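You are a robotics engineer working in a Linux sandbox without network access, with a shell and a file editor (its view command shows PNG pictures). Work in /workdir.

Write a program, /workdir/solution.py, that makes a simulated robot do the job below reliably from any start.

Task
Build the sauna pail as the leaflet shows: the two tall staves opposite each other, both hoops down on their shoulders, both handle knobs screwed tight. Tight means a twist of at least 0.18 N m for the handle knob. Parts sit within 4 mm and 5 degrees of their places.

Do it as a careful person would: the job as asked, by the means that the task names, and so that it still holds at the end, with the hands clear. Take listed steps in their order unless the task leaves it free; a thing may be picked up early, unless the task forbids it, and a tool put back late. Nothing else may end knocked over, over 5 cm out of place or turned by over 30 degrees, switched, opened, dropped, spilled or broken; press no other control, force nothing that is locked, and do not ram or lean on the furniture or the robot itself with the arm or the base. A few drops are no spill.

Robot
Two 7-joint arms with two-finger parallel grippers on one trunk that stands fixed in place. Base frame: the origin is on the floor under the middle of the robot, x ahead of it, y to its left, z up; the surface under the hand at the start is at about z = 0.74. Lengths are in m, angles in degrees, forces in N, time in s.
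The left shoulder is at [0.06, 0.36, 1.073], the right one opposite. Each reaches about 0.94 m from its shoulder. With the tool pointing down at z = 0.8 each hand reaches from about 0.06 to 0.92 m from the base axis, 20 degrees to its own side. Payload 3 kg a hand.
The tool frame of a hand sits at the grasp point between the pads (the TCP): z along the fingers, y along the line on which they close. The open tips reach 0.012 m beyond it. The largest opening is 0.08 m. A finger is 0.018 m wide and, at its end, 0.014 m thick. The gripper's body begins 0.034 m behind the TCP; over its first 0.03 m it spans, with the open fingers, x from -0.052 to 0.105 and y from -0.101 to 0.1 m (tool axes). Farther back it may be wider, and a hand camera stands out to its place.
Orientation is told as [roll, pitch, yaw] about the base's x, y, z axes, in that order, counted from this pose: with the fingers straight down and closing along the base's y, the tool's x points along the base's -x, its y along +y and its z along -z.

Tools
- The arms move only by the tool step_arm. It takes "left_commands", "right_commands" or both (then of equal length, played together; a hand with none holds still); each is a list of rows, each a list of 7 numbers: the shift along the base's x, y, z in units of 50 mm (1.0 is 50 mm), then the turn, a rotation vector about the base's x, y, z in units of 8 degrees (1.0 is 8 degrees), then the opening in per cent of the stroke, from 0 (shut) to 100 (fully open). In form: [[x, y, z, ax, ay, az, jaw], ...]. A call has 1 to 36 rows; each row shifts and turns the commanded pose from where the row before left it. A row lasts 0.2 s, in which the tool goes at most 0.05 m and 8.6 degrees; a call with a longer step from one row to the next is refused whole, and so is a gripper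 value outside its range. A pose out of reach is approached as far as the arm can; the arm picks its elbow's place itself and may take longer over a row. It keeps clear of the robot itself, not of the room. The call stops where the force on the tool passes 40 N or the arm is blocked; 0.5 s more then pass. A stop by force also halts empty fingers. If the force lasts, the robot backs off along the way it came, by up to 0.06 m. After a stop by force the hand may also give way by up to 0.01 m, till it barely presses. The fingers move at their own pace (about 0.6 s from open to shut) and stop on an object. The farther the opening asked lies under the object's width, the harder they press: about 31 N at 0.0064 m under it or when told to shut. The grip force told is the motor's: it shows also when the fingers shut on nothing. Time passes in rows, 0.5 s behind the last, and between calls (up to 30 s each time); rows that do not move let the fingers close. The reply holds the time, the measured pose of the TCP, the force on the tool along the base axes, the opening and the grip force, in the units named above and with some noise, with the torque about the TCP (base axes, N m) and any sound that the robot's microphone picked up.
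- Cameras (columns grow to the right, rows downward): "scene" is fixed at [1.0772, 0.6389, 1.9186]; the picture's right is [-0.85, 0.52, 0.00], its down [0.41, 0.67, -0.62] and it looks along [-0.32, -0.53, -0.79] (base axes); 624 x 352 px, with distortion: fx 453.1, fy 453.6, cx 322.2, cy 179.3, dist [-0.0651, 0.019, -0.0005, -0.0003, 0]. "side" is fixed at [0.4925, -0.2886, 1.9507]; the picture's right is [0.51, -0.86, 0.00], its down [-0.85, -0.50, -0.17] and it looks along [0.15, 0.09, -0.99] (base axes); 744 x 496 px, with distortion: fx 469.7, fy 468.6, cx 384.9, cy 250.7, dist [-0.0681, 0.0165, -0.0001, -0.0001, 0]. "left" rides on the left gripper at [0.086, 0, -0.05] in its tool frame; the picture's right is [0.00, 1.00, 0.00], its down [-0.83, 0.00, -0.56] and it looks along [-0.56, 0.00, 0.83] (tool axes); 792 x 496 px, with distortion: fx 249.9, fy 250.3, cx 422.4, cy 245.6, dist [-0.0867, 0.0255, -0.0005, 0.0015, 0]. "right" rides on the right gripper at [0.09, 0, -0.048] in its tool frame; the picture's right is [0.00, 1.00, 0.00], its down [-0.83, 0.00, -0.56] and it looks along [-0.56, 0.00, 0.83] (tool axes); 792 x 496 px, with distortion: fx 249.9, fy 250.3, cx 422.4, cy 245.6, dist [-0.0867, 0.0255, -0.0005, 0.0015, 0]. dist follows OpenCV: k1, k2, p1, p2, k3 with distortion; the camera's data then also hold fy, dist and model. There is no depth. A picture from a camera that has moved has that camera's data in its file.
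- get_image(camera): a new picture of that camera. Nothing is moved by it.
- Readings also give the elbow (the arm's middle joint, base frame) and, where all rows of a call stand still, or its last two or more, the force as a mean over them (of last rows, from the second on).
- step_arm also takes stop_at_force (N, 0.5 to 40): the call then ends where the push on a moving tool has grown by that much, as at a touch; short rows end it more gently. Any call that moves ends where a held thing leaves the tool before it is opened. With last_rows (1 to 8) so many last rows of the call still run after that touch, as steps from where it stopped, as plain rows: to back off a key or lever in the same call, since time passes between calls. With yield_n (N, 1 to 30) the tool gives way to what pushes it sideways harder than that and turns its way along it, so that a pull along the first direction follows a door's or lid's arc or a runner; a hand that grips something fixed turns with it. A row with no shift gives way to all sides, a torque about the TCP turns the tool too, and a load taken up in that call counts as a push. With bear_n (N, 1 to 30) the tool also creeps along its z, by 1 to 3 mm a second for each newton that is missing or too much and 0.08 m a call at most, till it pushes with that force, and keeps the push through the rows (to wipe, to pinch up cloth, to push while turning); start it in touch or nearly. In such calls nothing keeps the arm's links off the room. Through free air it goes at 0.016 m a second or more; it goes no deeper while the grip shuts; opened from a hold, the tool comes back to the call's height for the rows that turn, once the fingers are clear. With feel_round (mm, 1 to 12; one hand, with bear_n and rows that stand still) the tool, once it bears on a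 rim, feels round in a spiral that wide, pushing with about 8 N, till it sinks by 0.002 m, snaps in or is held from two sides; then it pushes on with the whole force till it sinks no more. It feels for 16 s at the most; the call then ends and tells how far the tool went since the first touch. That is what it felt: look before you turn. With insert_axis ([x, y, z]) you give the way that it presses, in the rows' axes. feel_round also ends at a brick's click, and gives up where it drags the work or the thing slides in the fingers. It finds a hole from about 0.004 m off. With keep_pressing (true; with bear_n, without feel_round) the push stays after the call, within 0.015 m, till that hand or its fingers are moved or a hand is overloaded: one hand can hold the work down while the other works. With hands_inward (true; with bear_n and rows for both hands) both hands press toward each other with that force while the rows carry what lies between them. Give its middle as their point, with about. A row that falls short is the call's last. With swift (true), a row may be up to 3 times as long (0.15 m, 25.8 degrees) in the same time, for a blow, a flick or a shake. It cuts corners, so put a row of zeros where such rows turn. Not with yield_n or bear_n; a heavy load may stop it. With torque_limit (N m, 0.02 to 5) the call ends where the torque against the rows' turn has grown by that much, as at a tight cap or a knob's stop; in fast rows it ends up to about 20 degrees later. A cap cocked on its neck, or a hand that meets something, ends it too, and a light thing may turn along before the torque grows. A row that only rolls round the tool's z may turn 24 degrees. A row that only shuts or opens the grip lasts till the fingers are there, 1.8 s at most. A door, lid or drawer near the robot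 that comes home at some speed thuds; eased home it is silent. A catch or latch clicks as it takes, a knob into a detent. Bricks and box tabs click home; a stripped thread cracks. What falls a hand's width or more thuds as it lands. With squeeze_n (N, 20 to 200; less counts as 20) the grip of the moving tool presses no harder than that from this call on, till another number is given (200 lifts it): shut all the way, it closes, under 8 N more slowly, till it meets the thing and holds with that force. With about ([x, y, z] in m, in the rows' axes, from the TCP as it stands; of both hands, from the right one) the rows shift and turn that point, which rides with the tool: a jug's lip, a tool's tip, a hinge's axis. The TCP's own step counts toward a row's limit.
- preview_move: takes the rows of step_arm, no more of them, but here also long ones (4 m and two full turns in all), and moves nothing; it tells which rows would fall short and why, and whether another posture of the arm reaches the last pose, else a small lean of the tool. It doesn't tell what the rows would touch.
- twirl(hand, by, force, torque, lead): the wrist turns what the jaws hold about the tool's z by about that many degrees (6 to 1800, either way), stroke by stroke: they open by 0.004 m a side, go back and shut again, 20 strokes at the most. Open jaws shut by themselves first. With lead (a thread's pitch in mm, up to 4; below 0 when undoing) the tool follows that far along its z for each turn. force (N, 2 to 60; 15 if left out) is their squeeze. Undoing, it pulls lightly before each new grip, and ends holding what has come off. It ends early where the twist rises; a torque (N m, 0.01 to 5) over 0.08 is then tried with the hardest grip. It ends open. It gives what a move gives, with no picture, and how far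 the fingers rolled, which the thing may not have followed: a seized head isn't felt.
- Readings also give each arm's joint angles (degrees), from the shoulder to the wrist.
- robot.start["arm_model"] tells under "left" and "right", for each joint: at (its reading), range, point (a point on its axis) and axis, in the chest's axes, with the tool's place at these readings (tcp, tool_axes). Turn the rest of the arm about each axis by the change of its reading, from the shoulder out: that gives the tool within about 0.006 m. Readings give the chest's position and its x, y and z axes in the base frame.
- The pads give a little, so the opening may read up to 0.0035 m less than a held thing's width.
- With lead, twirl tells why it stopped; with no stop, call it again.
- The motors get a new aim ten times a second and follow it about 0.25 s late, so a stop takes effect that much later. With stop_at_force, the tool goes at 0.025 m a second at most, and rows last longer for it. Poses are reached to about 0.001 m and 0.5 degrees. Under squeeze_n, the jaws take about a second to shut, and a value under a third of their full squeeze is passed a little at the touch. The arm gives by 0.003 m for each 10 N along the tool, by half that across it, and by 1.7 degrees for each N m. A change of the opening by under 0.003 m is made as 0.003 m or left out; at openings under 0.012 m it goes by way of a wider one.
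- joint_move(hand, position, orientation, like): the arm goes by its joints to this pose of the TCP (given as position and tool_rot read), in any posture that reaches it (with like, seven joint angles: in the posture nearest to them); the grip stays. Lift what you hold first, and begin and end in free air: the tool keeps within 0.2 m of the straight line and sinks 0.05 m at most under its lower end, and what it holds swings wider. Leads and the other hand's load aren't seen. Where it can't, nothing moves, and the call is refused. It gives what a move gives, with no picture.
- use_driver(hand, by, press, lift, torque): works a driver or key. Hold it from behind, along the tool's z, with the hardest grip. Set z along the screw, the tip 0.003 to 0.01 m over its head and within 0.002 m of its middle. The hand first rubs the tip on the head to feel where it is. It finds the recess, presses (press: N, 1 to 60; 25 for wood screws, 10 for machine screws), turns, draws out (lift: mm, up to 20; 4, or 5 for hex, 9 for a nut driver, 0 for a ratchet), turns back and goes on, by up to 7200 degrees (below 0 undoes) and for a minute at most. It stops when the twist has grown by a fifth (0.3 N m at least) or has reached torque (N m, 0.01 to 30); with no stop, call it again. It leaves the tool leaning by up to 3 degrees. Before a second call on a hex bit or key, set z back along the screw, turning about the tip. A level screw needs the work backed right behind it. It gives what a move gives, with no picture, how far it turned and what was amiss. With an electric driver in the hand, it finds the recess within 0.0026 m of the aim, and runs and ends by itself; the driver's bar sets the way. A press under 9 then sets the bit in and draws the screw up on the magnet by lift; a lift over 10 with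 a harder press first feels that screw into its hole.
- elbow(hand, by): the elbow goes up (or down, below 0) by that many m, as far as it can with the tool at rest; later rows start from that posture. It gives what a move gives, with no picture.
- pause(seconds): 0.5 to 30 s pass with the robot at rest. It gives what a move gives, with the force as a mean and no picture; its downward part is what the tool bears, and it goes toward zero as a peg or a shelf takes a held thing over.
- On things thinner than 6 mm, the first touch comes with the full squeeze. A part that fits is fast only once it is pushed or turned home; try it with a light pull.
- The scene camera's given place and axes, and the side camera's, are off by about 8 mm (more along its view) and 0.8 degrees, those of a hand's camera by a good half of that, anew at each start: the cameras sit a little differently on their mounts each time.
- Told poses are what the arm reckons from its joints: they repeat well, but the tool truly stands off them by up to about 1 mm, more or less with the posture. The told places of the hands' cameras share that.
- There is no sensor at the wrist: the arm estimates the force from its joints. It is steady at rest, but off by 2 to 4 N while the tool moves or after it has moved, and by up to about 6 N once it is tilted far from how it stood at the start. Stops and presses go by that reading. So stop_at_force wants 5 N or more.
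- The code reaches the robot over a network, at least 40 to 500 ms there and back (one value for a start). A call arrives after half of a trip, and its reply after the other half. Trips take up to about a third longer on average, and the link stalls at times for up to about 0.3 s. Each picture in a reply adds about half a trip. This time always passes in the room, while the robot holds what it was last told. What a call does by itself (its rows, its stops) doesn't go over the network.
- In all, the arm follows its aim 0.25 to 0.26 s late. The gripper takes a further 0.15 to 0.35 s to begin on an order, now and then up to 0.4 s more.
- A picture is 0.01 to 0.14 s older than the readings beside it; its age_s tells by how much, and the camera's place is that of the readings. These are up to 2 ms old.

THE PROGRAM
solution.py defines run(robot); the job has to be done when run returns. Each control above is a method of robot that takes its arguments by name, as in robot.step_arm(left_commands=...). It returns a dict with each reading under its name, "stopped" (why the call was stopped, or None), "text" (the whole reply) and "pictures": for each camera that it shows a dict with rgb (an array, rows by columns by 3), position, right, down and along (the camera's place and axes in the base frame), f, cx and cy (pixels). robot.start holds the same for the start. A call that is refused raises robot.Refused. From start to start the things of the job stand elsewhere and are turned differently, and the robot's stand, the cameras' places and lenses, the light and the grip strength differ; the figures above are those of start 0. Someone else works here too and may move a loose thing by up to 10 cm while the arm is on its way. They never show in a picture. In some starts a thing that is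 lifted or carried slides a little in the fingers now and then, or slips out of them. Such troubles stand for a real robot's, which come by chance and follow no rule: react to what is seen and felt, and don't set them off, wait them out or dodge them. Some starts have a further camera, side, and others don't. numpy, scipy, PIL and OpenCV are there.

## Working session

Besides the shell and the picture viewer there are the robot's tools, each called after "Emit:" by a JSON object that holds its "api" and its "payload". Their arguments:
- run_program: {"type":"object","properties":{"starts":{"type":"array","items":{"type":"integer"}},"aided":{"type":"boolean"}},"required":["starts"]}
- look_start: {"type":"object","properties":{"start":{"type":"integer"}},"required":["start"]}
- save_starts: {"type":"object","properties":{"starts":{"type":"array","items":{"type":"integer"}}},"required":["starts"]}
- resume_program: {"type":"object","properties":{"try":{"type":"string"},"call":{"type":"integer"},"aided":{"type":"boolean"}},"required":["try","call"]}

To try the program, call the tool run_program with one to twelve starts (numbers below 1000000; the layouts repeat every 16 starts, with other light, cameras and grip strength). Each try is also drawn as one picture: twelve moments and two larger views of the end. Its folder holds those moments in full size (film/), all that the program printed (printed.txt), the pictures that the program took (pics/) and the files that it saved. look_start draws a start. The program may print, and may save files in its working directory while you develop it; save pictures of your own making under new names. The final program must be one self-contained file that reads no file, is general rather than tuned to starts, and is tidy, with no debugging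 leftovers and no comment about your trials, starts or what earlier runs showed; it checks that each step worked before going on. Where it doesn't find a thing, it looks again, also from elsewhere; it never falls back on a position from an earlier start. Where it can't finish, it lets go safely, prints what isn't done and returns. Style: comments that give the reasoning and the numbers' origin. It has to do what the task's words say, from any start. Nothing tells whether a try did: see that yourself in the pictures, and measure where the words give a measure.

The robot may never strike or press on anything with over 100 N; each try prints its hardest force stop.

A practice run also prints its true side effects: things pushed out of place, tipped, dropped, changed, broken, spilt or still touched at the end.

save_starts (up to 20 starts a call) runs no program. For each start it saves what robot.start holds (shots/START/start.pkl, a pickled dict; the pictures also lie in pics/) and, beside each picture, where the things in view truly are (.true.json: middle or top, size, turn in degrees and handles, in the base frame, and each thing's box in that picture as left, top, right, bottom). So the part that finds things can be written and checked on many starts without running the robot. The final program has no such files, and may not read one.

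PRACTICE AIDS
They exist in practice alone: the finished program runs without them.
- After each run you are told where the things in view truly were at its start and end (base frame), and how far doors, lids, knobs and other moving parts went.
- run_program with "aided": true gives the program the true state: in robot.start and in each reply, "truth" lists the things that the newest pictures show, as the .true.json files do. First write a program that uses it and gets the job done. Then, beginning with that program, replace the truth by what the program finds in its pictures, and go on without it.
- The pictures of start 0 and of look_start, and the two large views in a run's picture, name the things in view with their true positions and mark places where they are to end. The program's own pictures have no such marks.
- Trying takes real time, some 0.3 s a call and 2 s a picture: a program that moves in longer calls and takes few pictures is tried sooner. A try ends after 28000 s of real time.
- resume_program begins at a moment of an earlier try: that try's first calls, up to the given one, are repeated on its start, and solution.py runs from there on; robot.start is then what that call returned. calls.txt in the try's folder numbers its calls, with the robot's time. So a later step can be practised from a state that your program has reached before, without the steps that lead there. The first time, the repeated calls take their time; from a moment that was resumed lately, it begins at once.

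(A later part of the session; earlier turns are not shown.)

```bash
cd /workdir; wc -l dev/src/*.py dev/*.py; cat dev/src/10_geometry.py dev/src/20_kit.py
```

```text
   221 dev/src/10_geometry.py
    84 dev/src/20_kit.py
   256 dev/src/30_vision.py
   150 dev/src/40_arm.py
   235 dev/src/50_bench.py
   319 dev/src/60_job.py
    20 dev/src/90_run.py
    27 dev/base.py
    14 dev/build.py
    30 dev/cal0.py
    30 dev/cal1.py
    30 dev/cal2.py
   108 dev/debug.py
     5 dev/ed.py
    53 dev/geo.py
    40 dev/kin.py
    37 dev/lib.py
    12 dev/m1.py
    10 dev/m2.py
    17 dev/m3.py
    23 dev/m4.py
    18 dev/m5.py
     4 dev/m6.py
    13 dev/m7.py
    63 dev/mock.py
     8 dev/ov.py
    32 dev/pfit.py
    48 dev/shapefit.py
    32 dev/shapefit2.py
    17 dev/show.py
    17 dev/t1.py
    24 dev/t2.py
    16 dev/t3.py
    17 dev/t4.py
    14 dev/t5.py
     9 dev/t6.py
    32 dev/t7.py
  2085 total
import itertools
from collections import namedtuple

import cv2
import numpy as np
from scipy.spatial import ConvexHull
from scipy.spatial.transform import Rotation

# ------------------------------------------------------------------ frames
# Poses are 4 x 4 matrices in the base frame, lengths in m, angles in degrees.

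UP = np.array([0.0, 0.0, 1.0])
FINGERS_DOWN = np.diag([-1.0, 1.0, -1.0, 1.0])  # the tool's axes at zero roll, pitch and yaw


def frame(position=(0, 0, 0), yaw=0.0, pitch=0.0, roll=0.0):
    pose = np.eye(4)
    pose[:3, :3] = Rotation.from_euler("xyz", [roll, pitch, yaw], degrees=True).as_matrix()
    pose[:3, 3] = position
    return pose


def tool(position, yaw=0.0, lean=0.0, roll=0.0):
    """A tool pose. It leans about the closing line; below 0 the camera's side is the low one."""
    return frame(position, yaw, lean, roll) @ FINGERS_DOWN


def tool_angles(pose):
    """Yaw, lean and roll, as tool() takes them."""
    return Rotation.from_matrix((pose @ FINGERS_DOWN)[:3, :3]).as_euler("xyz", degrees=True)[::-1]


def inverse(pose):
    back = np.eye(4)
    back[:3, :3] = pose[:3, :3].T
    back[:3, 3] = -pose[:3, :3].T @ pose[:3, 3]
    return back


def carry(pose, points):
    return np.asarray(points, float) @ pose[:3, :3].T + pose[:3, 3]


def shifted(pose, by):
    pose = pose.copy()
    pose[:3, 3] += by
    return pose


def placed(pose, position):
    return shifted(pose, position - pose[:3, 3])


def twist(step):
    """The pose of a small step: a shift in m, then a rotation vector in radians."""
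    pose = np.eye(4)
    pose[:3, :3] = Rotation.from_rotvec(step[3:]).as_matrix()
    pose[:3, 3] = step[:3]
    return pose


def unit(vectors):
    return vectors / (np.linalg.norm(vectors, axis=-1, keepdims=True) + 1e-12)


def heading(angle):
    return np.array([np.cos(np.radians(angle)), np.sin(np.radians(angle)), 0.0])


def bearing(vector):
    return np.degrees(np.arctan2(vector[1], vector[0]))


def wrap(angle, period=360.0):
    return (angle + period / 2) % period - period / 2


def yaw_of(pose):
    return bearing(pose[:3, 0])


def tilt_of(pose):
    return np.degrees(np.arccos(np.clip(pose[2, 2], -1, 1)))


def apart(a, b):
    """Distance and angle between two poses."""
    turn = Rotation.from_matrix(a[:3, :3] @ b[:3, :3].T).magnitude()
    return np.linalg.norm(a[:3, 3] - b[:3, 3]), np.degrees(turn)


# ------------------------------------------------------------------ solids
# One model of each thing serves both to find it in pictures and to keep clear of it.

def prism(outline, low, high):
    return [(x, y, z) for x, y in outline for z in (low, high)]


def box(xs, ys, zs):
    return list(itertools.product(xs, ys, zs))


def circle(radius, count=48, x=0.0, y=0.0):
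    return [(x + radius * c, y + radius * s) for c, s, _ in map(heading, np.arange(count) * 360 / count)]


class Shape:
    """A union of convex solids, each given by its corners. Holes are (anticlockwise outline,
    height) on a face that looks up; only their rims are modelled."""

    def __init__(self, solids, holes=(), spacing=0.004):
        self.solids = [np.array(corners, float) for corners in solids]
        planes, edges = [], []
        for corners in self.solids:
            hull = ConvexHull(corners)
            _, first = np.unique(np.round(hull.equations, 5) + 0.0, axis=0, return_index=True)
            planes.append(hull.equations[first])
            for face, others in enumerate(hull.neighbors):
                for k, other in enumerate(others):
                    sides = hull.equations[[face, other], :3]
                    if face < other and sides[0] @ sides[1] < 0.9999:
                        edges.append((*corners[np.delete(hull.simplices[face], k)], *sides, False))
        for outline, z in holes:
            rim = np.c_[outline, np.full(len(outline), z)]
            for a, b in zip(rim, np.roll(rim, -1, axis=0)):
                edges.append((a, b, UP, unit(np.cross(UP, b - a)), True))
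        samples = []
        for a, b, one, two, hole in edges:
            count = max(1, round(np.linalg.norm(b - a) / spacing))
            samples += [np.r_[a + (b - a) * (k + 0.5) / count, unit(b - a), one, two, hole]
                        for k in range(count)]
        samples = np.array(samples)
        self.points, self.tangents, self.one, self.two = (samples[:, k:k + 3] for k in (0, 3, 6, 9))
        self.hole = samples[:, 12] > 0
        self.planes = np.vstack(planes).astype(np.float32)
        self.starts = np.cumsum([0] + [len(p) for p in planes[:-1]])
        self.corners = np.vstack(self.solids)
        self.low, self.high = self.corners.min(axis=0), self.corners.max(axis=0)
        self.box = np.array(box(*zip(self.low, self.high)))
        dense = np.vstack([self.corners, self.points])
        self.skin = dense[np.unique(np.round(dense / 0.004), axis=0, return_index=True)[1]]

    def distance(self, points):
        """How far each point lies outside; a lower bound, and exact in front of a face."""
        beyond = points.astype(np.float32) @ self.planes[:, :3].T + self.planes[:, 3]
        return np.maximum.reduceat(beyond, self.starts, axis=1).min(axis=1)

    def nearest(self, points, within):
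        points = points[((points > self.low - within) & (points < self.high + within)).all(axis=1)]
        return min(within, float(self.distance(points).min())) if len(points) else within

    def first_hit(self, origin, rays):
        """The multiple of each ray at which it meets the shape; infinite where it passes by."""
        hits = np.full(len(rays), np.inf)
        ends = (np.array([self.low, self.high]) - origin)[:, None] / np.where(rays == 0, 1e-9, rays)
        near = ends.min(axis=0).max(axis=1) <= ends.max(axis=0).min(axis=1)
        rate = (rays[near] @ self.planes[:, :3].T).astype(np.float32)
        rate[rate == 0] = 1e-9
        at = -(self.planes[:, :3] @ origin + self.planes[:, 3]).astype(np.float32) / rate
        enter = np.maximum.reduceat(np.where(rate < 0, at, -np.inf), self.starts, axis=1)
        leave = np.minimum.reduceat(np.where(rate > 0, at, np.inf), self.starts, axis=1)
        hits[near] = np.where((enter < leave) & (enter > 0), enter, np.inf).min(axis=1)
        return hits


class Thing:
    """A shape at a pose. The pose counts from the parent, if it has one: the thing that it
    sits in or on, or the hand that holds it."""

    def __init__(self, name, shape, local=None, parent=None):
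        self.name, self.shape, self.local, self.parent = name, shape, local, parent

    @property
    def pose(self):
        return self.local if self.parent is None else self.parent.pose @ self.local

    @pose.setter
    def pose(self, pose):
        local = pose.copy() if self.parent is None else inverse(self.parent.pose) @ pose
        local[:3, :3] = Rotation.from_matrix(local[:3, :3]).as_matrix()  # or rounding errors would build up
        self.local = local

    @property
    def position(self):
        return self.pose[:3, 3]

    def rest_on(self, parent):
        pose = self.pose
        self.parent = parent
        self.pose = pose

    def belongs_to(self, other):
        return self is other or self.parent is other


class Room:
    """Some things as they stand now, to try many poses against."""

    def __init__(self, things):
        self.things = list(things)
        self.poses = [thing.pose for thing in self.things]
        boxes = np.array([carry(p, t.shape.box) for t, p in zip(self.things, self.poses)]).reshape(-1, 8, 3)
        self.low, self.high = boxes.min(axis=1), boxes.max(axis=1)

    def gaps(self, bodies, within=0.03):
        """For each thing, the free space to the nearest of the (shape, pose) pairs, up to `within`."""
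        gaps = np.full(len(self.things), within)
        for shape, pose in bodies:
            corners = carry(pose, shape.corners)
            near = (self.low - within < corners.max(axis=0)) & (self.high + within > corners.min(axis=0))
            for k in np.flatnonzero(near.all(axis=1)):
                other, between = self.things[k].shape, inverse(self.poses[k]) @ pose
                gaps[k] = min(gaps[k], other.nearest(carry(between, shape.skin), within),
                              shape.nearest(carry(inverse(between), other.skin), within))
        return gaps

    def first_hit(self, origin, rays):
        hits = np.full(len(rays), np.inf)
        for thing, pose in zip(self.things, self.poses):
            hits = np.minimum(hits, thing.shape.first_hit(carry(inverse(pose), origin), rays @ pose[:3, :3]))
        return hits


# ------------------------------------------------------------------ the kit
# The parts' own dimensions, measured on close pictures of them; good to about 0.5 mm.

TABLE = 0.74
BOTTOM_HEIGHT = 0.028
SLOT_RADIUS = 0.0795  # of the twelve slots, and so of the tenons, studs and the bar's holes
TENON = 0.020
SHOULDERS, STAVE_HEIGHT, NECK_HEIGHT, STUD_HEIGHT = (0.0305, 0.0905), 0.125, 0.195, 0.218  # above the tenon
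RACK_HEIGHT, RACK_ROWS, RACK_PITCH = 0.027, 0.066, 0.053
LINER_RADIUS, LINER_HEIGHT = 0.071, 0.139
BAR_HEIGHT, KNOB_HEIGHT = 0.014, 0.020


def stave_shape(tall):
    """The origin is where the tenon meets the body; x points out of the pail."""

    def section(radius, z):
        # A twelfth of the ring, less 0.6 mm a side, flat on the inside.
        half = 15 - np.degrees(0.0006 / radius)
        arc = [radius * heading(a) + [-SLOT_RADIUS, 0, z] for a in np.linspace(-half, half, 5)]
        return arc + box([-0.0054], (-0.0194, 0.0194), [z])

    def step(radius, low, high, chamfer):
        return section(radius, low) + section(radius, high - 1.8 * chamfer) + section(radius - chamfer, high)

    tenon = box((-0.0046, 0.0046), (-0.0127, 0.0127), (0.001, 0.0034 - TENON)) + box((-0.003, 0.003), (-0.011, 0.011), [-TENON])
    body = [step(0.0945, 0, SHOULDERS[0], 0.001), step(0.0902, 0.028, SHOULDERS[1], 0.001), step(0.0862, 0.088, STAVE_HEIGHT, 0.0032)]
    return Shape([tenon] + body + NECK.solids * tall)


def tube(radius, wall, height, count):
    outer, inner = circle(radius, count), circle(radius - wall, count)
    return [prism([outer[k - 1], outer[k], inner[k - 1], inner[k]], 0, height) for k in range(count)]


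def hoop_shape(radius, height):
    """The two ears lie along x."""
    ears = [box((s * (radius - 0.001), s * (radius + 0.018)), (-0.0068, 0.0068), (0, height)) for s in (-1, 1)]
    return Shape(tube(radius, 0.002, height, 48) + ears, spacing=0.006)


def knob_shape():
    """Three pairs of lobes, one of them along x, on a brass collar."""
    solids = [prism(circle(0.009, 16), 0, 0.0065)]
    for axis in (0, 60, 120):
        solids.append([0.009 * heading(axis + end) + radius * heading(axis + end + a) + z * UP
                       for end in (0, 180) for a in range(-75, 76, 30)
                       for radius, z in ((0.0062, 0.0062), (0.0062, 0.0181), (0.0043, KNOB_HEIGHT))])
    return Shape(solids, [(circle(0.0034, 16), KNOB_HEIGHT)])


SLOTS = [frame(SLOT_RADIUS * heading(30 * k) + BOTTOM_HEIGHT * UP, 30 * k) for k in range(12)]
RACK_SLOTS = [frame((row * RACK_ROWS, (k - 2.5) * RACK_PITCH, RACK_HEIGHT)) for row in (0.5, -0.5) for k in range(6)]
SLOT_OUTLINE = [(0.0049, -0.0134, 0), (0.0049, 0.0134, 0), (-0.0049, 0.0134, 0), (-0.0049, -0.0134, 0)]

NECK = Shape([box((-0.0054, 0.0046), (-0.0166, 0.0166), [0.119]) + box((-0.0054, 0.0046), (-0.0126, 0.0126), [NECK_HEIGHT]),
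              prism(circle(0.003, 10), NECK_HEIGHT - 0.001, STUD_HEIGHT - 0.001) + prism(circle(0.0022, 10), NECK_HEIGHT, STUD_HEIGHT)])
SHORT, TALL = stave_shape(False), stave_shape(True)
BOTTOM = Shape([prism(circle(0.095, 72), 0, BOTTOM_HEIGHT)],
               [(carry(slot, SLOT_OUTLINE)[:, :2], BOTTOM_HEIGHT) for slot in SLOTS])
RACK = Shape([box((-0.0513, 0.0513), (-0.1588, 0.1588), (0, RACK_HEIGHT))],
             [(carry(slot, SLOT_OUTLINE)[:, :2], RACK_HEIGHT) for slot in RACK_SLOTS], spacing=0.006)
WIDE_HOOP, NARROW_HOOP = hoop_shape(0.093, 0.024), hoop_shape(0.089, 0.014)
LINER = Shape(tube(LINER_RADIUS, 0.003, LINER_HEIGHT, 36) + [prism(circle(0.069, 12), 0, 0.003)], spacing=0.008)
BAR = Shape([box((-0.097, 0.097), (-0.013, 0.013), (0, BAR_HEIGHT))],
            [(circle(0.0041, 16, x), BAR_HEIGHT) for x in (-SLOT_RADIUS, SLOT_RADIUS)])
KNOB = knob_shape()

# The hand in its tool frame, after the robot's description and the hands' pictures of each other.
HAND = Shape([box((-0.020, 0.020), (-0.102, 0.102), [-0.035]) + box((-0.032, 0.032), (-0.102, 0.102), (-0.085, -0.1)),
              box((-0.053, -0.02), (-0.018, 0.018), (-0.047, -0.085)),  # plug
              box([0.025], (-0.008, 0.008), (-0.08, -0.1)) + box([0.085], (-0.008, 0.008), (-0.062, -0.082)),  # stalk
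              [(x, y, z) for x, z in ((0.074, -0.062), (0.096, -0.044), (0.112, -0.066), (0.09, -0.085))
               for y in (-0.013, 0.013)],  # camera
              prism(circle(0.045, 12), -0.1, -0.155),  # flange
              prism(circle(0.03, 8, -0.048, -0.048) + circle(0.04, 8), -0.108, -0.14)], spacing=0.006)
# One finger, with its pad's face at y = 0.
FINGER = Shape([box((-0.009, 0.009), (0, 0.009), [0.0115]) + box((-0.009, 0.009), (0, 0.014), (0.004, -0.011)),
                box((-0.009, 0.009), (0.007, 0.015), [-0.002]) + box((-0.0105, 0.0105), (0.002, 0.028), [-0.036])])
# Round the wrist's centre: x points to the flange, or to the elbow; y is the axis of joint 6.
WRIST = Shape([box((-0.05, 0.135), (-0.055, 0.055), (-0.056, 0.082))], spacing=0.02)
FOREARM = Shape([box((-0.055, 0.38), (-0.06, 0.13), (-0.055, 0.055))], spacing=0.02)
```

```bash
cd /workdir; cat dev/src/30_vision.py
```

```text
# ------------------------------------------------------------------ vision
# Things are found roughly by their colour against the blue table, then exactly by laying their
# model's outline on the edges in the pictures.

class View:
    """One picture of a hand's camera."""

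    def __init__(self, picture, arm):
        self.arm, self.lens = arm, picture
        self.told, self.tool = camera_pose(picture), arm.pose
        self.hand = [Thing("hand", shape, pose) for shape, pose in arm.hand_bodies(arm.pose, arm.width)]
        self.rgb = cv2.GaussianBlur(picture["rgb"].astype(np.float32), (0, 0), 0.7)
        self.carved = None

    @property
    def pose(self):
        return self.told @ self.arm.mount

    def project(self, points):
        """Pixels (column, row) of points in the base frame, by OpenCV's lens model."""
        local = carry(inverse(self.pose), points)
        x, y = np.moveaxis(np.clip(local[..., :2] / np.maximum(local[..., 2:], 1e-3), -3, 3), -1, 0)
        k1, k2, p1, p2, k3 = self.lens["dist"]
        r2 = x * x + y * y
        gain = 1 + r2 * (k1 + r2 * (k2 + r2 * k3))
        return np.stack([self.lens["f"] * (x * gain + 2 * p1 * x * y + p2 * (r2 + 2 * x * x)) + self.lens["cx"],
                         self.lens["fy"] * (y * gain + 2 * p2 * x * y + p1 * (r2 + 2 * y * y)) + self.lens["cy"]], -1)

    def shows(self, points):
        """Which points are in the picture, short of its border and of the gripper's body, which
        fills the last tenth of the rows."""
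        pixels = self.project(points)
        rows, columns = self.rgb.shape[:2]
        ahead = carry(inverse(self.pose), points)[..., 2] > 0.02
        return ahead & (pixels > 6).all(axis=-1) & (pixels < (columns - 6, rows - 6)).all(axis=-1)

    def outline(self, group, things):
        """The visible samples of the group's outlines and hole rims: point, tangent, outward
        direction, what lies beyond (TABLE_BEYOND...), and which of the things it belongs to."""
        eye, found = self.pose[:3, 3], []
        room = Room([Thing(t.name, t.shape, self.tool @ t.local) if t.parent is self.arm else t for t in things] + self.hand)
        for index, thing in enumerate(group):
            shape, pose = thing.shape, thing.pose
            rays = shape.points - carry(inverse(pose), eye)
            front = [(rays * side).sum(axis=1) < 0 for side in (shape.one, shape.two)]
            keep = np.where(shape.hole, front[0], front[0] != front[1])
            outward = unit(np.cross(shape.tangents, rays))
            outward *= np.sign((outward * (shape.one + shape.two)).sum(axis=1))[:, None]
            outward[shape.hole] = shape.two[shape.hole]
            turn = pose[:3, :3].T
            found.append(np.c_[carry(pose, shape.points), shape.tangents @ turn, outward @ turn,
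                               shape.hole, np.full(len(keep), index)][keep])
        found = np.vstack(found)
        found = found[self.shows(found[:, :3])]
        points, tangents, outward, hole = found[:, :3], found[:, 3:6], found[:, 6:9], found[:, 9] > 0
        # A ray just past the edge tells both whether the edge is hidden and what it stands against.
        rays = points + 0.0006 * outward - eye
        beyond = (room.first_hit(eye, rays) - 1) * np.linalg.norm(rays, axis=1)
        owner = found[:, 10].astype(int)
        plain = np.array([LIGHT_BEYOND if thing.shape is LINER else TABLE_BEYOND for thing in group])[owner]
        landing = eye[:2] + rays[:, :2] * (TABLE - eye[2]) / np.minimum(rays[:, 2:], -1e-6)
        free = np.isinf(beyond) & ((landing > GRID[0, 0]) & (landing < GRID[-1, -1])).all(axis=1)
        kind = np.where(hole, HOLE_BEYOND, np.where(free, plain, THING_BEYOND))
        seen = beyond > np.where(hole, -0.001, 0.006)
        return points[seen], tangents[seen], outward[seen], kind[seen], owner[seen]

    def edges(self, points, tangents, outward, kind, reach):
        """Seeks the edge within `reach` across each sample. Gives how far off it lies (px), how
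        the sample's pixel follows its point (px per m), and the edge's contrast."""
        pixels = self.project(points)
        along = unit(self.project(points + 1e-4 * tangents) - pixels)
        across = np.c_[-along[:, 1], along[:, 0]]
        slope = np.stack([((self.project(points + step) - pixels) * across).sum(axis=1)
                          for step in 1e-4 * np.eye(3)], axis=1) / 1e-4
        sense = np.sign((slope * outward).sum(axis=1))[:, None]
        across, slope = across * sense, slope * sense
        step = np.maximum(np.linalg.norm(slope, axis=1) * reach, 2.0) / 10
        offsets = step[:, None] * np.arange(-11, 12)
        half = np.maximum(step, 1.0)[:, None]
        inner, outer = (sample(self.rgb, pixels[:, None] + (offsets + s * half)[..., None] * across[:, None])
                        for s in (-1, 1))
        change = outer - inner
        # From wood to the table the colour turns bluer, which it doesn't to a shaded face.
        # A hole is simply darker, and whatever lies round the black liner is lighter or bluer.
        light = np.linalg.norm(inner[..., ::2], axis=2).mean(axis=1, keepdims=True) + 10
        bluer = (outer[..., 2] * inner[..., 0] - inner[..., 2] * outer[..., 0]) / light + 0.1 * change[..., 2]
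        contrast = np.choose(kind[:, None], [bluer, -0.5 * change[..., 0], 0.3 * np.linalg.norm(change, axis=2),
                                             change.mean(axis=2) + np.abs(change[..., 2] - change[..., 0])])
        middle = contrast[:, 1:-1]
        peaks = (middle >= contrast[:, :-2]) & (middle > contrast[:, 2:])
        best = np.argmax(peaks * middle * np.exp(-0.005 * np.arange(-10, 11) ** 2), axis=1)
        each = np.arange(len(best))
        a, b, c = (contrast[each, best + k] for k in range(3))
        off = step * (best - 10 + np.clip(0.5 * (a - c) / np.minimum(a - 2 * b + c, -1e-6), -0.5, 0.5))
        return off, slope, b * peaks[each, best]

    def materials(self):
        """Per pixel, from 0 to 1: not the table (or hidden by the hand), wood or copper, black."""
        if self.carved is None:
            # The table is the bluest thing at its height; its colour takes out the camera's cast.
            spots = np.dstack([GRID, np.full(GRID.shape[:2], TABLE)])[::8, ::8]
            red, _, blue = sample(self.rgb, self.project(spots))[self.shows(spots)].T + 5
            ratio = np.percentile(blue / red, 80)
            light = np.median(blue[blue / red > 0.95 * ratio])
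            red, blue = self.rgb[..., 0] * ratio / 1.36, self.rgb[..., 2]
            hue = (blue - red) / (blue + red + 20)  # 0.14 on the table, 0 on grey, under -0.15 on wood
            warm, dark = np.clip((-0.06 - hue) / 0.1, 0, 1), np.clip((0.55 - blue / light) / 0.15, 0, 1)
            solid, black = np.maximum(np.clip((0.08 - hue) / 0.05, 0, 1), dark), dark * (1 - warm)
            self.carved = cv2.dilate(np.dstack([solid, warm, black]).astype(np.float32), np.ones((3, 3)))
            for part in self.hand:
                corners = carry(part.pose, part.shape.skin)
                corners = self.project(corners[self.shows(corners)]).astype(np.int32)
                if len(corners):
                    hull = cv2.convexHull(corners)
                    cv2.fillConvexPoly(self.carved, hull, (1, 0, 0))
                    cv2.polylines(self.carved, [hull], True, (1, 0, 0), 15)
        return self.carved


TABLE_BEYOND, HOLE_BEYOND, THING_BEYOND, LIGHT_BEYOND = range(4)
WARM, BLACK = 1, 2
FAINT = 5.0  # grey levels; the cameras' grain stays under this


def camera_pose(picture):
    pose = frame(picture["position"])
    pose[:3, :3] = Rotation.from_matrix(np.array([picture[k] for k in ("right", "down", "along")]).T).as_matrix()
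    return pose


def sample(image, pixels, outside=0):
    pixels = pixels.astype(np.float32)
    return cv2.remap(image, pixels[..., 0], pixels[..., 1], cv2.INTER_LINEAR, borderValue=outside)


def spread(shift, turn):
    """How far a pose may be off, as one standard deviation: three shifts in mm, three turns in degrees."""
    return np.r_[np.array(shift) / 1000, np.radians(turn)]


STANDING = spread((10, 10, 0.5), (0.1, 0.1, 10))
MOUNT = spread((8, 8, 8), (0.5, 0.5, 0.5))  # after the robot's description


def fit(thing, views, things, freedom=STANDING, reach=0.004, pivot=None, calibrate=False):
    """Moves the thing, with what rests on it, till its outline lies on the pictures' edges. It turns
    about the pivot (else its own origin). With `calibrate` the camera's mount is fitted too."""
    group = [t for t in things if t.belongs_to(thing)]
    pivot = thing.pose if pivot is None else pivot
    scale = np.r_[freedom, MOUNT if calibrate else []]
    total = np.zeros(len(scale))

    def levers(points, slope, about):
        return np.c_[slope @ about[:3, :3], np.cross(points - about[:3, 3], slope) @ about[:3, :3]]

    for now in np.geomspace(reach, 0.001, 3 + int(reach / 0.002)):
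        rows, offs, weights, widths = [], [], [], []
        for view in views:
            points, tangents, outward, kind, _ = view.outline(group, things)
            if len(points):
                off, slope, contrast = view.edges(points, tangents, outward, kind, now)
                rows.append(np.c_[levers(points, slope, pivot), -levers(points, slope, view.pose)][:, :len(scale)])
                offs.append(off)
                weights.append(np.clip(contrast / FAINT - 1, 0, 1) * np.where(kind == THING_BEYOND, 0.4, 1))
                widths.append(np.maximum(0.5, np.linalg.norm(slope, axis=1) * now / 4))
        if not rows:
            return
        rows, offs, weights, widths = (np.concatenate(a) for a in (rows, offs, weights, widths))
        rows = rows * scale
        # Neighbouring samples share their errors: all count as no more than 80 independent ones.
        weights = weights * min(1, 80 * len(views) / (weights.sum() + 1e-9))
        step = np.zeros(len(scale))
        for _ in range(12):
            weighted = rows.T * (weights / (widths ** 2 + (offs - rows @ step) ** 2))  # Cauchy's weights
            step = np.linalg.solve(weighted @ rows + np.eye(len(scale)), weighted @ offs - total)
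        total += step
        step = step * scale
        thing.pose = pivot @ twist(step[:6]) @ inverse(pivot) @ thing.pose
        pivot = pivot @ twist(step[:6])
        if calibrate:
            views[0].arm.mount = views[0].arm.mount @ twist(step[6:])


def match(group, views, things):
    """The share of the group's visible outline that has an edge on it, and the number of samples.
    Edges against other things count less, as they may be faint, or be the other thing's."""
    good = count = 0
    for view in views:
        points, tangents, outward, kind, _ = view.outline(group, things)
        if len(points):
            off, slope, contrast = view.edges(points, tangents, outward, kind, 0.002)
            weights = np.where(kind == THING_BEYOND, 0.25, 1)
            near = np.abs(off) < np.maximum(1.5, 0.0012 * np.linalg.norm(slope, axis=1))
            good += weights @ (near & (contrast > 1.5 * FAINT))
            count += weights.sum()
    return good / max(count, 1), count


CELL = 0.002
GRID = np.stack(np.meshgrid(np.arange(0.35, 1.1, CELL), np.arange(-0.85, 0.55, CELL), indexing="ij"), axis=-1)


def filled(views, points, material):
    """For each point, how surely no picture shows the table through it, and how surely it is then
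    filled by that material."""
    solid, like = 1.0, 0.0
    for view in views:
        values = sample(view.materials(), np.where(view.shows(points)[..., None], view.project(points), -9), (1, 0, 0))
        solid, like = np.minimum(solid, values[..., 0]), np.maximum(like, values[..., material])
    return solid, solid * like


def candidates(group, views, material, yaws, others, count=4):
    """The likeliest poses of a group on the table, as it would stand if turned by one of the yaws
    and shifted. Two level cuts through it are matched against what the pictures leave filled."""
    origin = group[0].position * (1, 1, 0)
    corners = np.vstack([carry(t.pose, t.shape.corners) for t in group]) - origin
    size = int(np.linalg.norm(corners[:, :2], axis=1).max() / CELL) + 9
    patch = CELL * (np.moveaxis(np.indices((2 * size + 1,) * 2), 0, -1) - size)
    shadow = np.zeros(patch.shape[:2], np.uint8)
    for thing in group:
        for solid in thing.shape.solids:
            cells = np.round((carry(thing.pose, solid) - origin)[:, 1::-1] / CELL + size).astype(np.int32)
            cv2.fillConvexPoly(shadow, cv2.convexHull(cells), 1)
    away = cv2.distanceTransform(1 - shadow, cv2.DIST_L2, 3) * CELL
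    ring = (away > 0.004) & (away < 0.014)
    scores, pairs = 0, []
    for share in (0.3, 0.9):
        z = TABLE + share * (corners[:, 2].max() - TABLE)
        points = np.dstack([GRID, np.full(GRID.shape[:2], z)])
        cut = inside(group, np.dstack([patch, np.full(patch.shape[:2], z)]) + origin, 0.0012)
        solid, like = filled(views, points, material) * ~inside(others, points, 0.003)
        pairs += [(like, cut / cut.sum()), (solid, ring / -ring.sum())]
    for seen, template in pairs:
        turned = (cv2.warpAffine(template, cv2.getRotationMatrix2D((size, size), yaw, 1), template.shape) for yaw in yaws)
        scores = scores + np.array([cv2.filter2D(seen.astype(np.float32), -1, t) for t in turned])
    best, poses = scores.max(axis=0), []
    for _ in range(count):
        cell = np.unravel_index(best.argmax(), best.shape)
        if best[cell] < 0.2:  # a perfect match makes 2
            break
        poses.append(frame((*GRID[cell], 0), yaws[scores[:, cell[0], cell[1]].argmax()]) @ shifted(group[0].pose, -origin))
        best[np.linalg.norm(GRID - GRID[cell], axis=2) < 0.025] = 0
    return poses


def inside(things, points, margin):
    flat, found = points.reshape(-1, 3), np.zeros(points[..., 0].size, bool)
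    for thing in things:
        local = carry(inverse(thing.pose), flat)
        near = ((local > thing.shape.low - margin) & (local < thing.shape.high + margin)).all(axis=1)
        if near.any():
            found[near] |= thing.shape.distance(local[near]) < margin
    return found.reshape(points.shape[:-1])
```

```bash
cd /workdir; cat dev/src/40_arm.py
```

```text
# ------------------------------------------------------------------ the arms

class Trouble(Exception):
    """A step did not go as it should."""


Posture = namedtuple("Posture", "last_joint swivel stretch elbow bodies")
# Lengths of a row, which lasts 0.2 s. The arm stops 0.25 s late and gives 3 mm for each 10 N,
# so at the NEAR pace even a rigid thing met by surprise takes less than 100 N.
FREE, NEAR, FINE = 0.04, 0.014, 0.005
ROW_TURN = 8.0
STROKE = 0.08


class Arm:
    def __init__(self, robot, name):
        self.robot, self.name = robot, name
        self.held = self.grip = None
        self.grasp = None  # the held thing's pose in the tool frame, as it was taken or as it last slid
        self.opening = STROKE
        self.calibrated = False
        self.mount = np.eye(4)  # how the camera truly sits, counted from its told place
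        self.read(robot.start)
        self.camera = inverse(self.pose) @ camera_pose(robot.start["pictures"][name])

        model = robot.start["arm_model"][name]
        chest = frame(robot.start["chest position"])
        chest[:3, :3] = np.transpose(robot.start["chest axes"])
        points, axes = np.array(model["point"]), np.array(model["axis"])
        tool_axes = np.array(model["tool_axes"])
        shoulder, elbow, wrist = points[[0, 3, 4]]
        self.shoulder = carry(chest, shoulder)
        self.upper_arm, self.forearm = np.linalg.norm(elbow - shoulder), np.linalg.norm(wrist - elbow)
        self.crook = np.arccos(abs(axes[4] @ unit(elbow - wrist)))  # the elbow lies off the forearm's axis
        # Where the wrist's centre lies in the tool frame, for each value of the last joint.
        self.sense = np.sign(axes[6] @ tool_axes[2])
        self.last_joint = np.arange(model["range"][6][0] + 5, model["range"][6][1] - 4, 2.0)
        turns = np.outer(-self.sense * (self.last_joint - model["at"][6]), UP)
        self.wrists = Rotation.from_rotvec(turns, degrees=True).apply(tool_axes @ (wrist - model["tcp"]))

    def read(self, reply):
        roll, pitch, yaw = reply[self.name + "_tool_rot"]
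        self.pose = tool(reply[self.name + "_position"], yaw, pitch, roll)
        self.width = reply[self.name + "_gripper_width"]
        self.force = np.array(reply[self.name + "_contact_force"])
        self.joints = reply[self.name + "_joint angles"]
        self.elbow = np.array(reply[self.name + "_elbow"])
        return reply

    @property
    def position(self):
        return self.pose[:3, 3]

    def posture(self, pose, last_joint=None):
        """How the arm would stand for this tool pose with the elbow as high as it can be, or None.
        Where either end of the last joint's range would do, it keeps to the one nearer the given value."""
        back = -pose[:3, 2]
        wrist = carry(pose, self.wrists)
        inward = unit((self.wrists * (1, 1, 0)) @ pose[:3, :3].T)
        stretch = np.linalg.norm(self.shoulder - wrist, axis=1)
        home = unit(self.shoulder - wrist)
        corner = np.arccos(np.clip((stretch ** 2 + self.forearm ** 2 - self.upper_arm ** 2)
                                   / (2 * stretch * self.forearm), -1, 1))
        # The forearm's axis lies on a cone round the line to the shoulder, and square to joint 6.
        a, b = (home * inward).sum(axis=1), home @ back
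        meet = np.cos(corner + self.crook) / np.hypot(a, b)
        rise = np.arctan2(b, a) + np.arccos(np.clip(meet, -1, 1))
        axis = np.cos(rise)[:, None] * inward + np.sin(rise)[:, None] * back
        bulge, top = (unit(v - (v * home).sum(axis=1)[:, None] * home) for v in (axis, UP))
        swivel = np.degrees(np.arccos(np.clip((bulge * top).sum(axis=1), -1, 1)))
        # 7 mm short of the straight arm; joint 6 ends at a rise of -89 and 123 degrees.
        valid = (stretch < self.upper_arm + self.forearm - 0.007) & (meet < 0.995) & (rise > -1.4) & (rise < 2.0)
        valid &= swivel < 60
        if not valid.any():
            return None
        detour = 0 if last_joint is None else 0.2 * np.abs(self.last_joint - last_joint)
        k = np.argmin(np.where(valid, swivel + detour, np.inf))
        hinge = np.cross(back, -inward[k])
        links = []
        for shape, x in ((WRIST, -inward[k]), (FOREARM, axis[k])):
            link = frame(wrist[k])
            link[:3, :3] = np.array([x, hinge, np.cross(x, hinge)]).T
            links.append((shape, link))
        elbow = wrist[k] + self.forearm * (np.cos(corner[k]) * home[k] + np.sin(corner[k]) * bulge[k])
        return Posture(self.last_joint[k], swivel[k], stretch[k], elbow, links)

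    @staticmethod
    def hand_bodies(pose, opening):
        return [(HAND, pose)] + [(FINGER, pose @ frame(yaw=side) @ frame((0, opening / 2, 0))) for side in (0, 180)]

    def line(self, start, end, last_joint, pace, turn=ROW_TURN):
        """Poses along a straight line, turning the way round that the last joint has room for."""
        first, change = tool_angles(start), wrap(tool_angles(end) - tool_angles(start))
        posture = self.posture(end, last_joint)
        if posture is not None:
            change[0] += 360 * round((self.sense * (last_joint - posture.last_joint) - change[0]) / 360)
        shift = end[:3, 3] - start[:3, 3]
        count = int(max(np.linalg.norm(shift) / pace, np.linalg.norm(change) / turn)) + 1
        # It sets off and arrives gently, since the arm lags behind its aim and would cut corners.
        steps = np.array([0.3, 0.7] + [1] * max(0, count - 2) + [0.7, 0.3] if count > 1 else [0.5, 0.5])
        poses = [tool(start[:3, 3] + shift * s, *(first + change * s)) for s in np.cumsum(steps) / steps.sum()]
        return poses, last_joint if posture is None else posture.last_joint

    def rows(self, legs):
        """Rows for step_arm through (pose, pace) pairs."""
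        rows, pose, last_joint = [], self.pose, self.joints[6]
        jaw = 100 * self.opening / STROKE
        for end, pace in legs:
            if np.allclose(end, pose, atol=1e-4):
                continue
            poses, last_joint = self.line(pose, end, last_joint, pace)
            for after in poses:
                turn = Rotation.from_matrix(after[:3, :3] @ pose[:3, :3].T).as_rotvec(degrees=True)
                rows.append([*map(float, (after[:3, 3] - pose[:3, 3]) / 0.05), *map(float, turn / 8), jaw])
                pose = after
        return rows

    def step(self, rows, **options):
        """Plays the rows and tells why they stopped short, if they did."""
        for k in range(0, len(rows), 36):
            reply = self.read(self.robot.step_arm(**{self.name + "_commands": rows[k:k + 36]}, **options))
            if reply["stopped"]:
                return reply["stopped"]
        return None

    def still(self, count):
        return [[0] * 6 + [100 * self.opening / STROKE]] * count

    def go(self, *legs, rest=0):
        """A move through free air."""
        stopped = self.step(self.rows(legs) + self.still(rest))
        if stopped:
            raise Trouble(f"the {self.name} arm was stopped: {stopped}")
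        if apart(self.pose, legs[-1][0])[0] > 0.008:
            raise Trouble(f"the {self.name} arm fell short")

    def touch(self, *poses):
        """A slow move that ends early on contact: at 8 N, twice the force reading's error."""
        return self.step(self.rows([(pose, FINE) for pose in poses]), stop_at_force=8)

    def set_opening(self, opening):
        self.opening = opening
        self.step(self.still(2))

    def look(self):
        picture = self.robot.get_image(camera=self.name)["pictures"][self.name]
        self.pose = camera_pose(picture) @ inverse(self.camera)  # the newest reading of the tool
        return View(picture, self)
```

```bash
cd /workdir; cat dev/src/50_bench.py
```

```text
# ------------------------------------------------------------------ the bench
# What is known of the things, and the skills that all steps share: travel, look, pick and place.

Grip = namedtuple("Grip", "pose width opening cost")  # the pose is the tool's, in the thing's frame
SURE = 0.65  # share of matched outline; right poses make about 0.9, wrong ones under 0.5
CLEAR = 0.016  # kept round the hand and its load on the way
SNUG = 0.003  # the least gap between the hand and what it works beside
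CEILING = 1.25
# Flat pads fix a held thing but for sliding along them and turning about the closing line.
IN_HAND = spread((1, 2, 1), (0.7, 1, 0.3))
SLID = spread((5, 2, 5), (0.7, 8, 0.3))
LEANING = spread((0.3, 0.3, 0.5), (0.6, 0.6, 0.7))
SETTLED = spread((0.5, 0.5, 0.5), (0.05, 0.05, 0.2))
# What a thing is made of, the yaws for the rough search, and the turns that only the edges tell apart.
HALF_TURN = range(0, 180, 4)
APPEARANCE = {BOTTOM: (WARM, [0], (0, 10, -10)), RACK: (WARM, HALF_TURN, (0, 180)), LINER: (BLACK, [0], [0]),
              WIDE_HOOP: (WARM, HALF_TURN, [0]), NARROW_HOOP: (WARM, HALF_TURN, [0]), BAR: (WARM, HALF_TURN, [0]),
              KNOB: (WARM, [0], (0, 20, 40))}


def on_table(pose):
    return frame((*pose[:2, 3], TABLE), yaw_of(pose))


class Bench:
    def __init__(self, robot):
        self.robot = robot
        self.left, self.right = Arm(robot, "left"), Arm(robot, "right")
        self.things = []
        self.area = None  # the part of the table that the things were found on

    def group(self, thing):
        return [thing] + [t for t in self.things if t.parent is thing]

    def room(self, without=()):
        return Room(t for t in self.things if t not in without)

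    # -------------------------------------------------------------- keeping clear

    @staticmethod
    def gaps(arm, pose, opening, room, load=None):
        """Free space from the arm and its load to each thing and, last, to the table; None out of reach."""
        posture = arm.posture(pose)
        if posture is None:
            return None
        bodies = arm.hand_bodies(pose, opening) + posture.bodies
        if load is not None:
            bodies.append((load.shape, pose @ load.local))
        return np.r_[room.gaps(bodies), min(carry(p, s.corners)[:, 2].min() for s, p in bodies) - TABLE]

    def column(self, arm, pose, opening, room, rise):
        """As gaps, for the hand coming straight down to a pose from `rise` above it, and what
        that posture costs: a swivelled elbow, an arm near its full stretch."""
        gaps = []
        for height in np.linspace(rise, 0, 2 + int(rise / 0.06)):
            gaps.append(self.gaps(arm, shifted(pose, height * UP), opening, room))
            if gaps[-1] is None:
                return None, np.inf
        postures = [arm.posture(shifted(pose, height * UP)) for height in (0, rise)]
        return np.min(gaps, axis=0), max((p.swivel / 30) ** 2 + max(0, p.stretch - 0.69) / 0.02 for p in postures)

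    def effort(self, arm, thing, pose, grip, rise=0.05):
        """What it costs to have the hand at this grip on a thing at that pose; infinite if it can't be."""
        gaps, cost = self.column(arm, pose @ grip.pose, grip.opening, self.room([thing]), rise)
        if gaps is None or gaps[:-1].min() < SNUG or gaps[-1] < 0.0005:
            return np.inf
        return cost + grip.cost + SNUG / gaps[:-1].min()

    def route(self, arm, goal):
        """Legs to a tool pose: straight up, across, straight down; the shortest way that is clear."""
        room, opening = self.room([arm.held]), arm.width if arm.held else max(arm.width, arm.opening)
        ends = [arm.pose, goal]

        def clear(pose):
            # Close to its ends the way is taken slowly, and may pass nearer.
            gaps = self.gaps(arm, pose, opening, room, arm.held)
            along = min(np.linalg.norm(pose[:2, 3] - p[:2, 3]) for p in ends)
            return gaps is not None and gaps.min() >= min(CLEAR, 0.006 + along / 4)

        def raised(pose, z):
            while z > pose[2, 3] and arm.posture(shifted(pose, (z - pose[2, 3]) * UP)) is None:
                z -= 0.005
            return shifted(pose, max(0, z - pose[2, 3]) * UP)

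        def passable(poses):
            path, last_joint = [], arm.joints[6]
            for a, b in zip(poses, poses[1:]):
                line, last_joint = arm.line(a, b, last_joint, 0.02, 10)
                path += line
            return all(clear(pose) for first in (3, 1, 0, 2) for pose in path[first::4])

        # A way may bend once, at any stage of the hand's turn. It costs the rows that it takes.
        ways, bends = [], [np.zeros(3)] + [size * heading(a) for a in range(0, 360, 45) for size in (0.07, 0.14)]
        turning = [arm.pose] + arm.line(arm.pose, goal, arm.joints[6], np.inf)[0]
        for z in np.arange(min(p[2, 3] for p in ends), CEILING, 0.015):
            start, end = (raised(p, z) for p in ends)
            if clear(start) and clear(end):
                a, b, turn = start[:3, 3], end[:3, 3], len(turning) - 1
                climb = (a[2] + b[2]) / NEAR
                ways.append((climb + np.hypot(np.linalg.norm(b - a) / FREE, turn), [start, end]))
                for middle, bend, done in itertools.product((a, (a + b) / 2, b), bends, {0, turn // 2, turn}):
                    via = middle + bend
                    cost = np.hypot(np.linalg.norm(via - a) / FREE, done) + np.hypot(np.linalg.norm(b - via) / FREE, turn - done)
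                    ways.append((climb + cost + 3, [start, placed(turning[done], via), end]))
                # A long turn may need a detour to where the arm reaches with the hand any way round.
                via = (a + b) / 2 - arm.shoulder
                via = arm.shoulder + 0.5 * unit(via * (1, 1, 0)) + via * UP
                cost = (np.linalg.norm(via - a) + np.linalg.norm(via - b)) / FREE + turn
                ways.append((climb + cost + 6, [start] + [placed(turning[done], via) for done in (0, turn // 2, turn)] + [end]))
        for _, poses in sorted(ways, key=lambda way: way[0]):
            if clear(poses[1]) and passable(poses):
                return [(poses[0], NEAR)] + [(pose, FREE) for pose in poses[1:]] + [(goal, NEAR)]
        raise Trouble(f"no clear way for the {arm.name} arm")

    def travel(self, arm, goal):
        arm.go(*self.route(arm, goal), rest=1)
        # The arm swivels its elbow down to get round its joints' limits, and leaves it there.
        posture = arm.posture(arm.pose)
        if posture is not None and arm.elbow[2] < posture.elbow[2] - 0.015:
            arm.read(self.robot.elbow(hand=arm.name, by=float(posture.elbow[2] - arm.elbow[2])))

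    def park(self, arm):
        """Off to the arm's own side, short of the table and above everything on it."""
        pose = tool((0.45, np.copysign(0.5, arm.shoulder[1]), 1.12))
        if apart(arm.pose, pose)[0] > 0.02:
            self.travel(arm, pose)

    # -------------------------------------------------------------- looking

    def match(self, thing, views):
        return match(self.group(thing), views, self.things)[0]

    def track(self, thing, views, freedom=STANDING, reach=0.004, pivot=None, start=None):
        """Corrects the thing's pose, if the pictures show it near where it is thought to be. The fit
        sets out from what is known without it, level on the table, so that errors don't add up."""
        before = thing.pose
        thing.pose = on_table(before) if start is None else start
        fit(thing, views, self.things, freedom, reach, pivot)
        if self.match(thing, views) >= SURE:
            return True
        thing.pose = before
        return False

    def search(self, thing, views, freedom=STANDING):
        """Looks all over the table for a thing, in whatever turn."""
        before, group = thing.pose, self.group(thing)
        others = [t for t in self.things if t not in group]
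        material, yaws, turns = APPEARANCE[thing.shape]
        best = SURE, None
        for pose in candidates(group, views, material, yaws, others):
            for turn in turns:
                thing.pose = frame(pose[:3, 3], turn) @ frame(-pose[:3, 3]) @ pose
                fit(thing, views, others + group, freedom, reach=0.008)
                share, count = match(group, views, others + group)
                if count >= 12 and share > best[0] and Room(others).gaps([(thing.shape, thing.pose)]).min(initial=1) > -0.003:
                    best = share, thing.pose
        thing.pose = before if best[1] is None else best[1]
        return best[1] is not None

    def viewpoint(self, arm, target, yaw, lean, height):
        """A tool pose over the target, or as near to that as the arm can safely get."""
        inward = unit((arm.shoulder - target) * (1, 1, 0))
        for rise, back in sorted(itertools.product(np.arange(0, 0.25, 0.05), repeat=2), key=sum):
            pose = tool(target + back * inward + (height + rise) * UP, yaw, lean)
            gaps, cost = self.column(arm, pose, STROKE, self.room([arm.held]), 0.05)
            if cost < 1 and gaps.min() >= 0.025:
                return pose
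        return None

    def views_of(self, arm, target, angles, height):
        views = []
        for yaw, lean in angles:
            pose = self.viewpoint(arm, target, yaw, lean, height)
            if pose is not None:
                self.travel(arm, pose)
                views.append(arm.look())
        return views

    def confirm(self, arm, thing, views):
        """Makes sure of a thing's place before the hand comes nearer. If someone has moved it, it
        is sought, and the step has to be planned anew."""
        if not self.track(thing, views):
            self.search(thing, views)
            raise Trouble(f"the {thing.name} is not where it was")

    def follow(self, arm, views):
        """Corrects the pose of the held thing in the fingers."""
        pivot = tool(arm.position, tool_angles(arm.pose)[0])
        if not self.track(arm.held, views, IN_HAND, pivot=pivot, start=arm.pose @ arm.grasp):
            self.track(arm.held, views, SLID, reach=0.01, pivot=pivot, start=arm.pose @ arm.grasp)

    # -------------------------------------------------------------- handling

    def pick(self, arm, thing, grip):
        """Hovers over the thing, looks once more, and takes it."""
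        top = carry(thing.pose, thing.shape.corners)[:, 2].max()
        rise = max(0.0, top - (thing.pose @ grip.pose)[2, 3]) + 0.035  # the fingertips stay 20 mm over it
        arm.opening = grip.opening
        self.travel(arm, shifted(thing.pose @ grip.pose, rise * UP))
        self.confirm(arm, thing.parent or thing, [arm.look()])
        pose = thing.pose @ grip.pose
        arm.go((shifted(pose, rise * UP), NEAR), (pose, 0.01))
        arm.set_opening(0.0)
        if abs(arm.width - grip.width) > 0.003:
            raise Trouble(f"missed the {thing.name}")
        arm.held, arm.grip, arm.grasp = thing, grip, inverse(grip.pose)
        thing.parent, thing.local = arm, arm.grasp

    def release(self, arm, parent=None, local=None):
        thing, arm.held = arm.held, None
        thing.rest_on(parent)
        if local is not None:
            thing.local = local
        arm.set_opening(arm.grip.opening)

    def put_down(self, arm, pose):
        """Sets the held thing on the table."""
        self.travel(arm, shifted(pose, 0.02 * UP) @ inverse(arm.held.local))
        self.follow(arm, [arm.look()])
        arm.touch(shifted(pose, -0.002 * UP) @ inverse(arm.held.local))
        self.release(arm, None, pose)

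    def free_places(self, thing):
        """Poses for a thing between the others on the table, those nearest to its own first."""
        room, here = self.room([thing]), on_table(thing.pose)
        xs, ys = (np.arange(low, high, 0.025) for low, high in zip(*self.area))
        for x, y, turn in sorted(itertools.product(xs, ys, range(-90, 90, 15)),
                                 key=lambda p: np.hypot(np.linalg.norm(p[:2] - here[:2, 3]), p[2] / 900)):
            pose = frame((x, y, TABLE), yaw_of(here) + turn)
            corners = carry(pose, thing.shape.corners)[:, :2]
            if ((corners > self.area[0]) & (corners < self.area[1])).all():
                if room.gaps([(thing.shape, pose)]).min() > CLEAR:
                    yield pose
```

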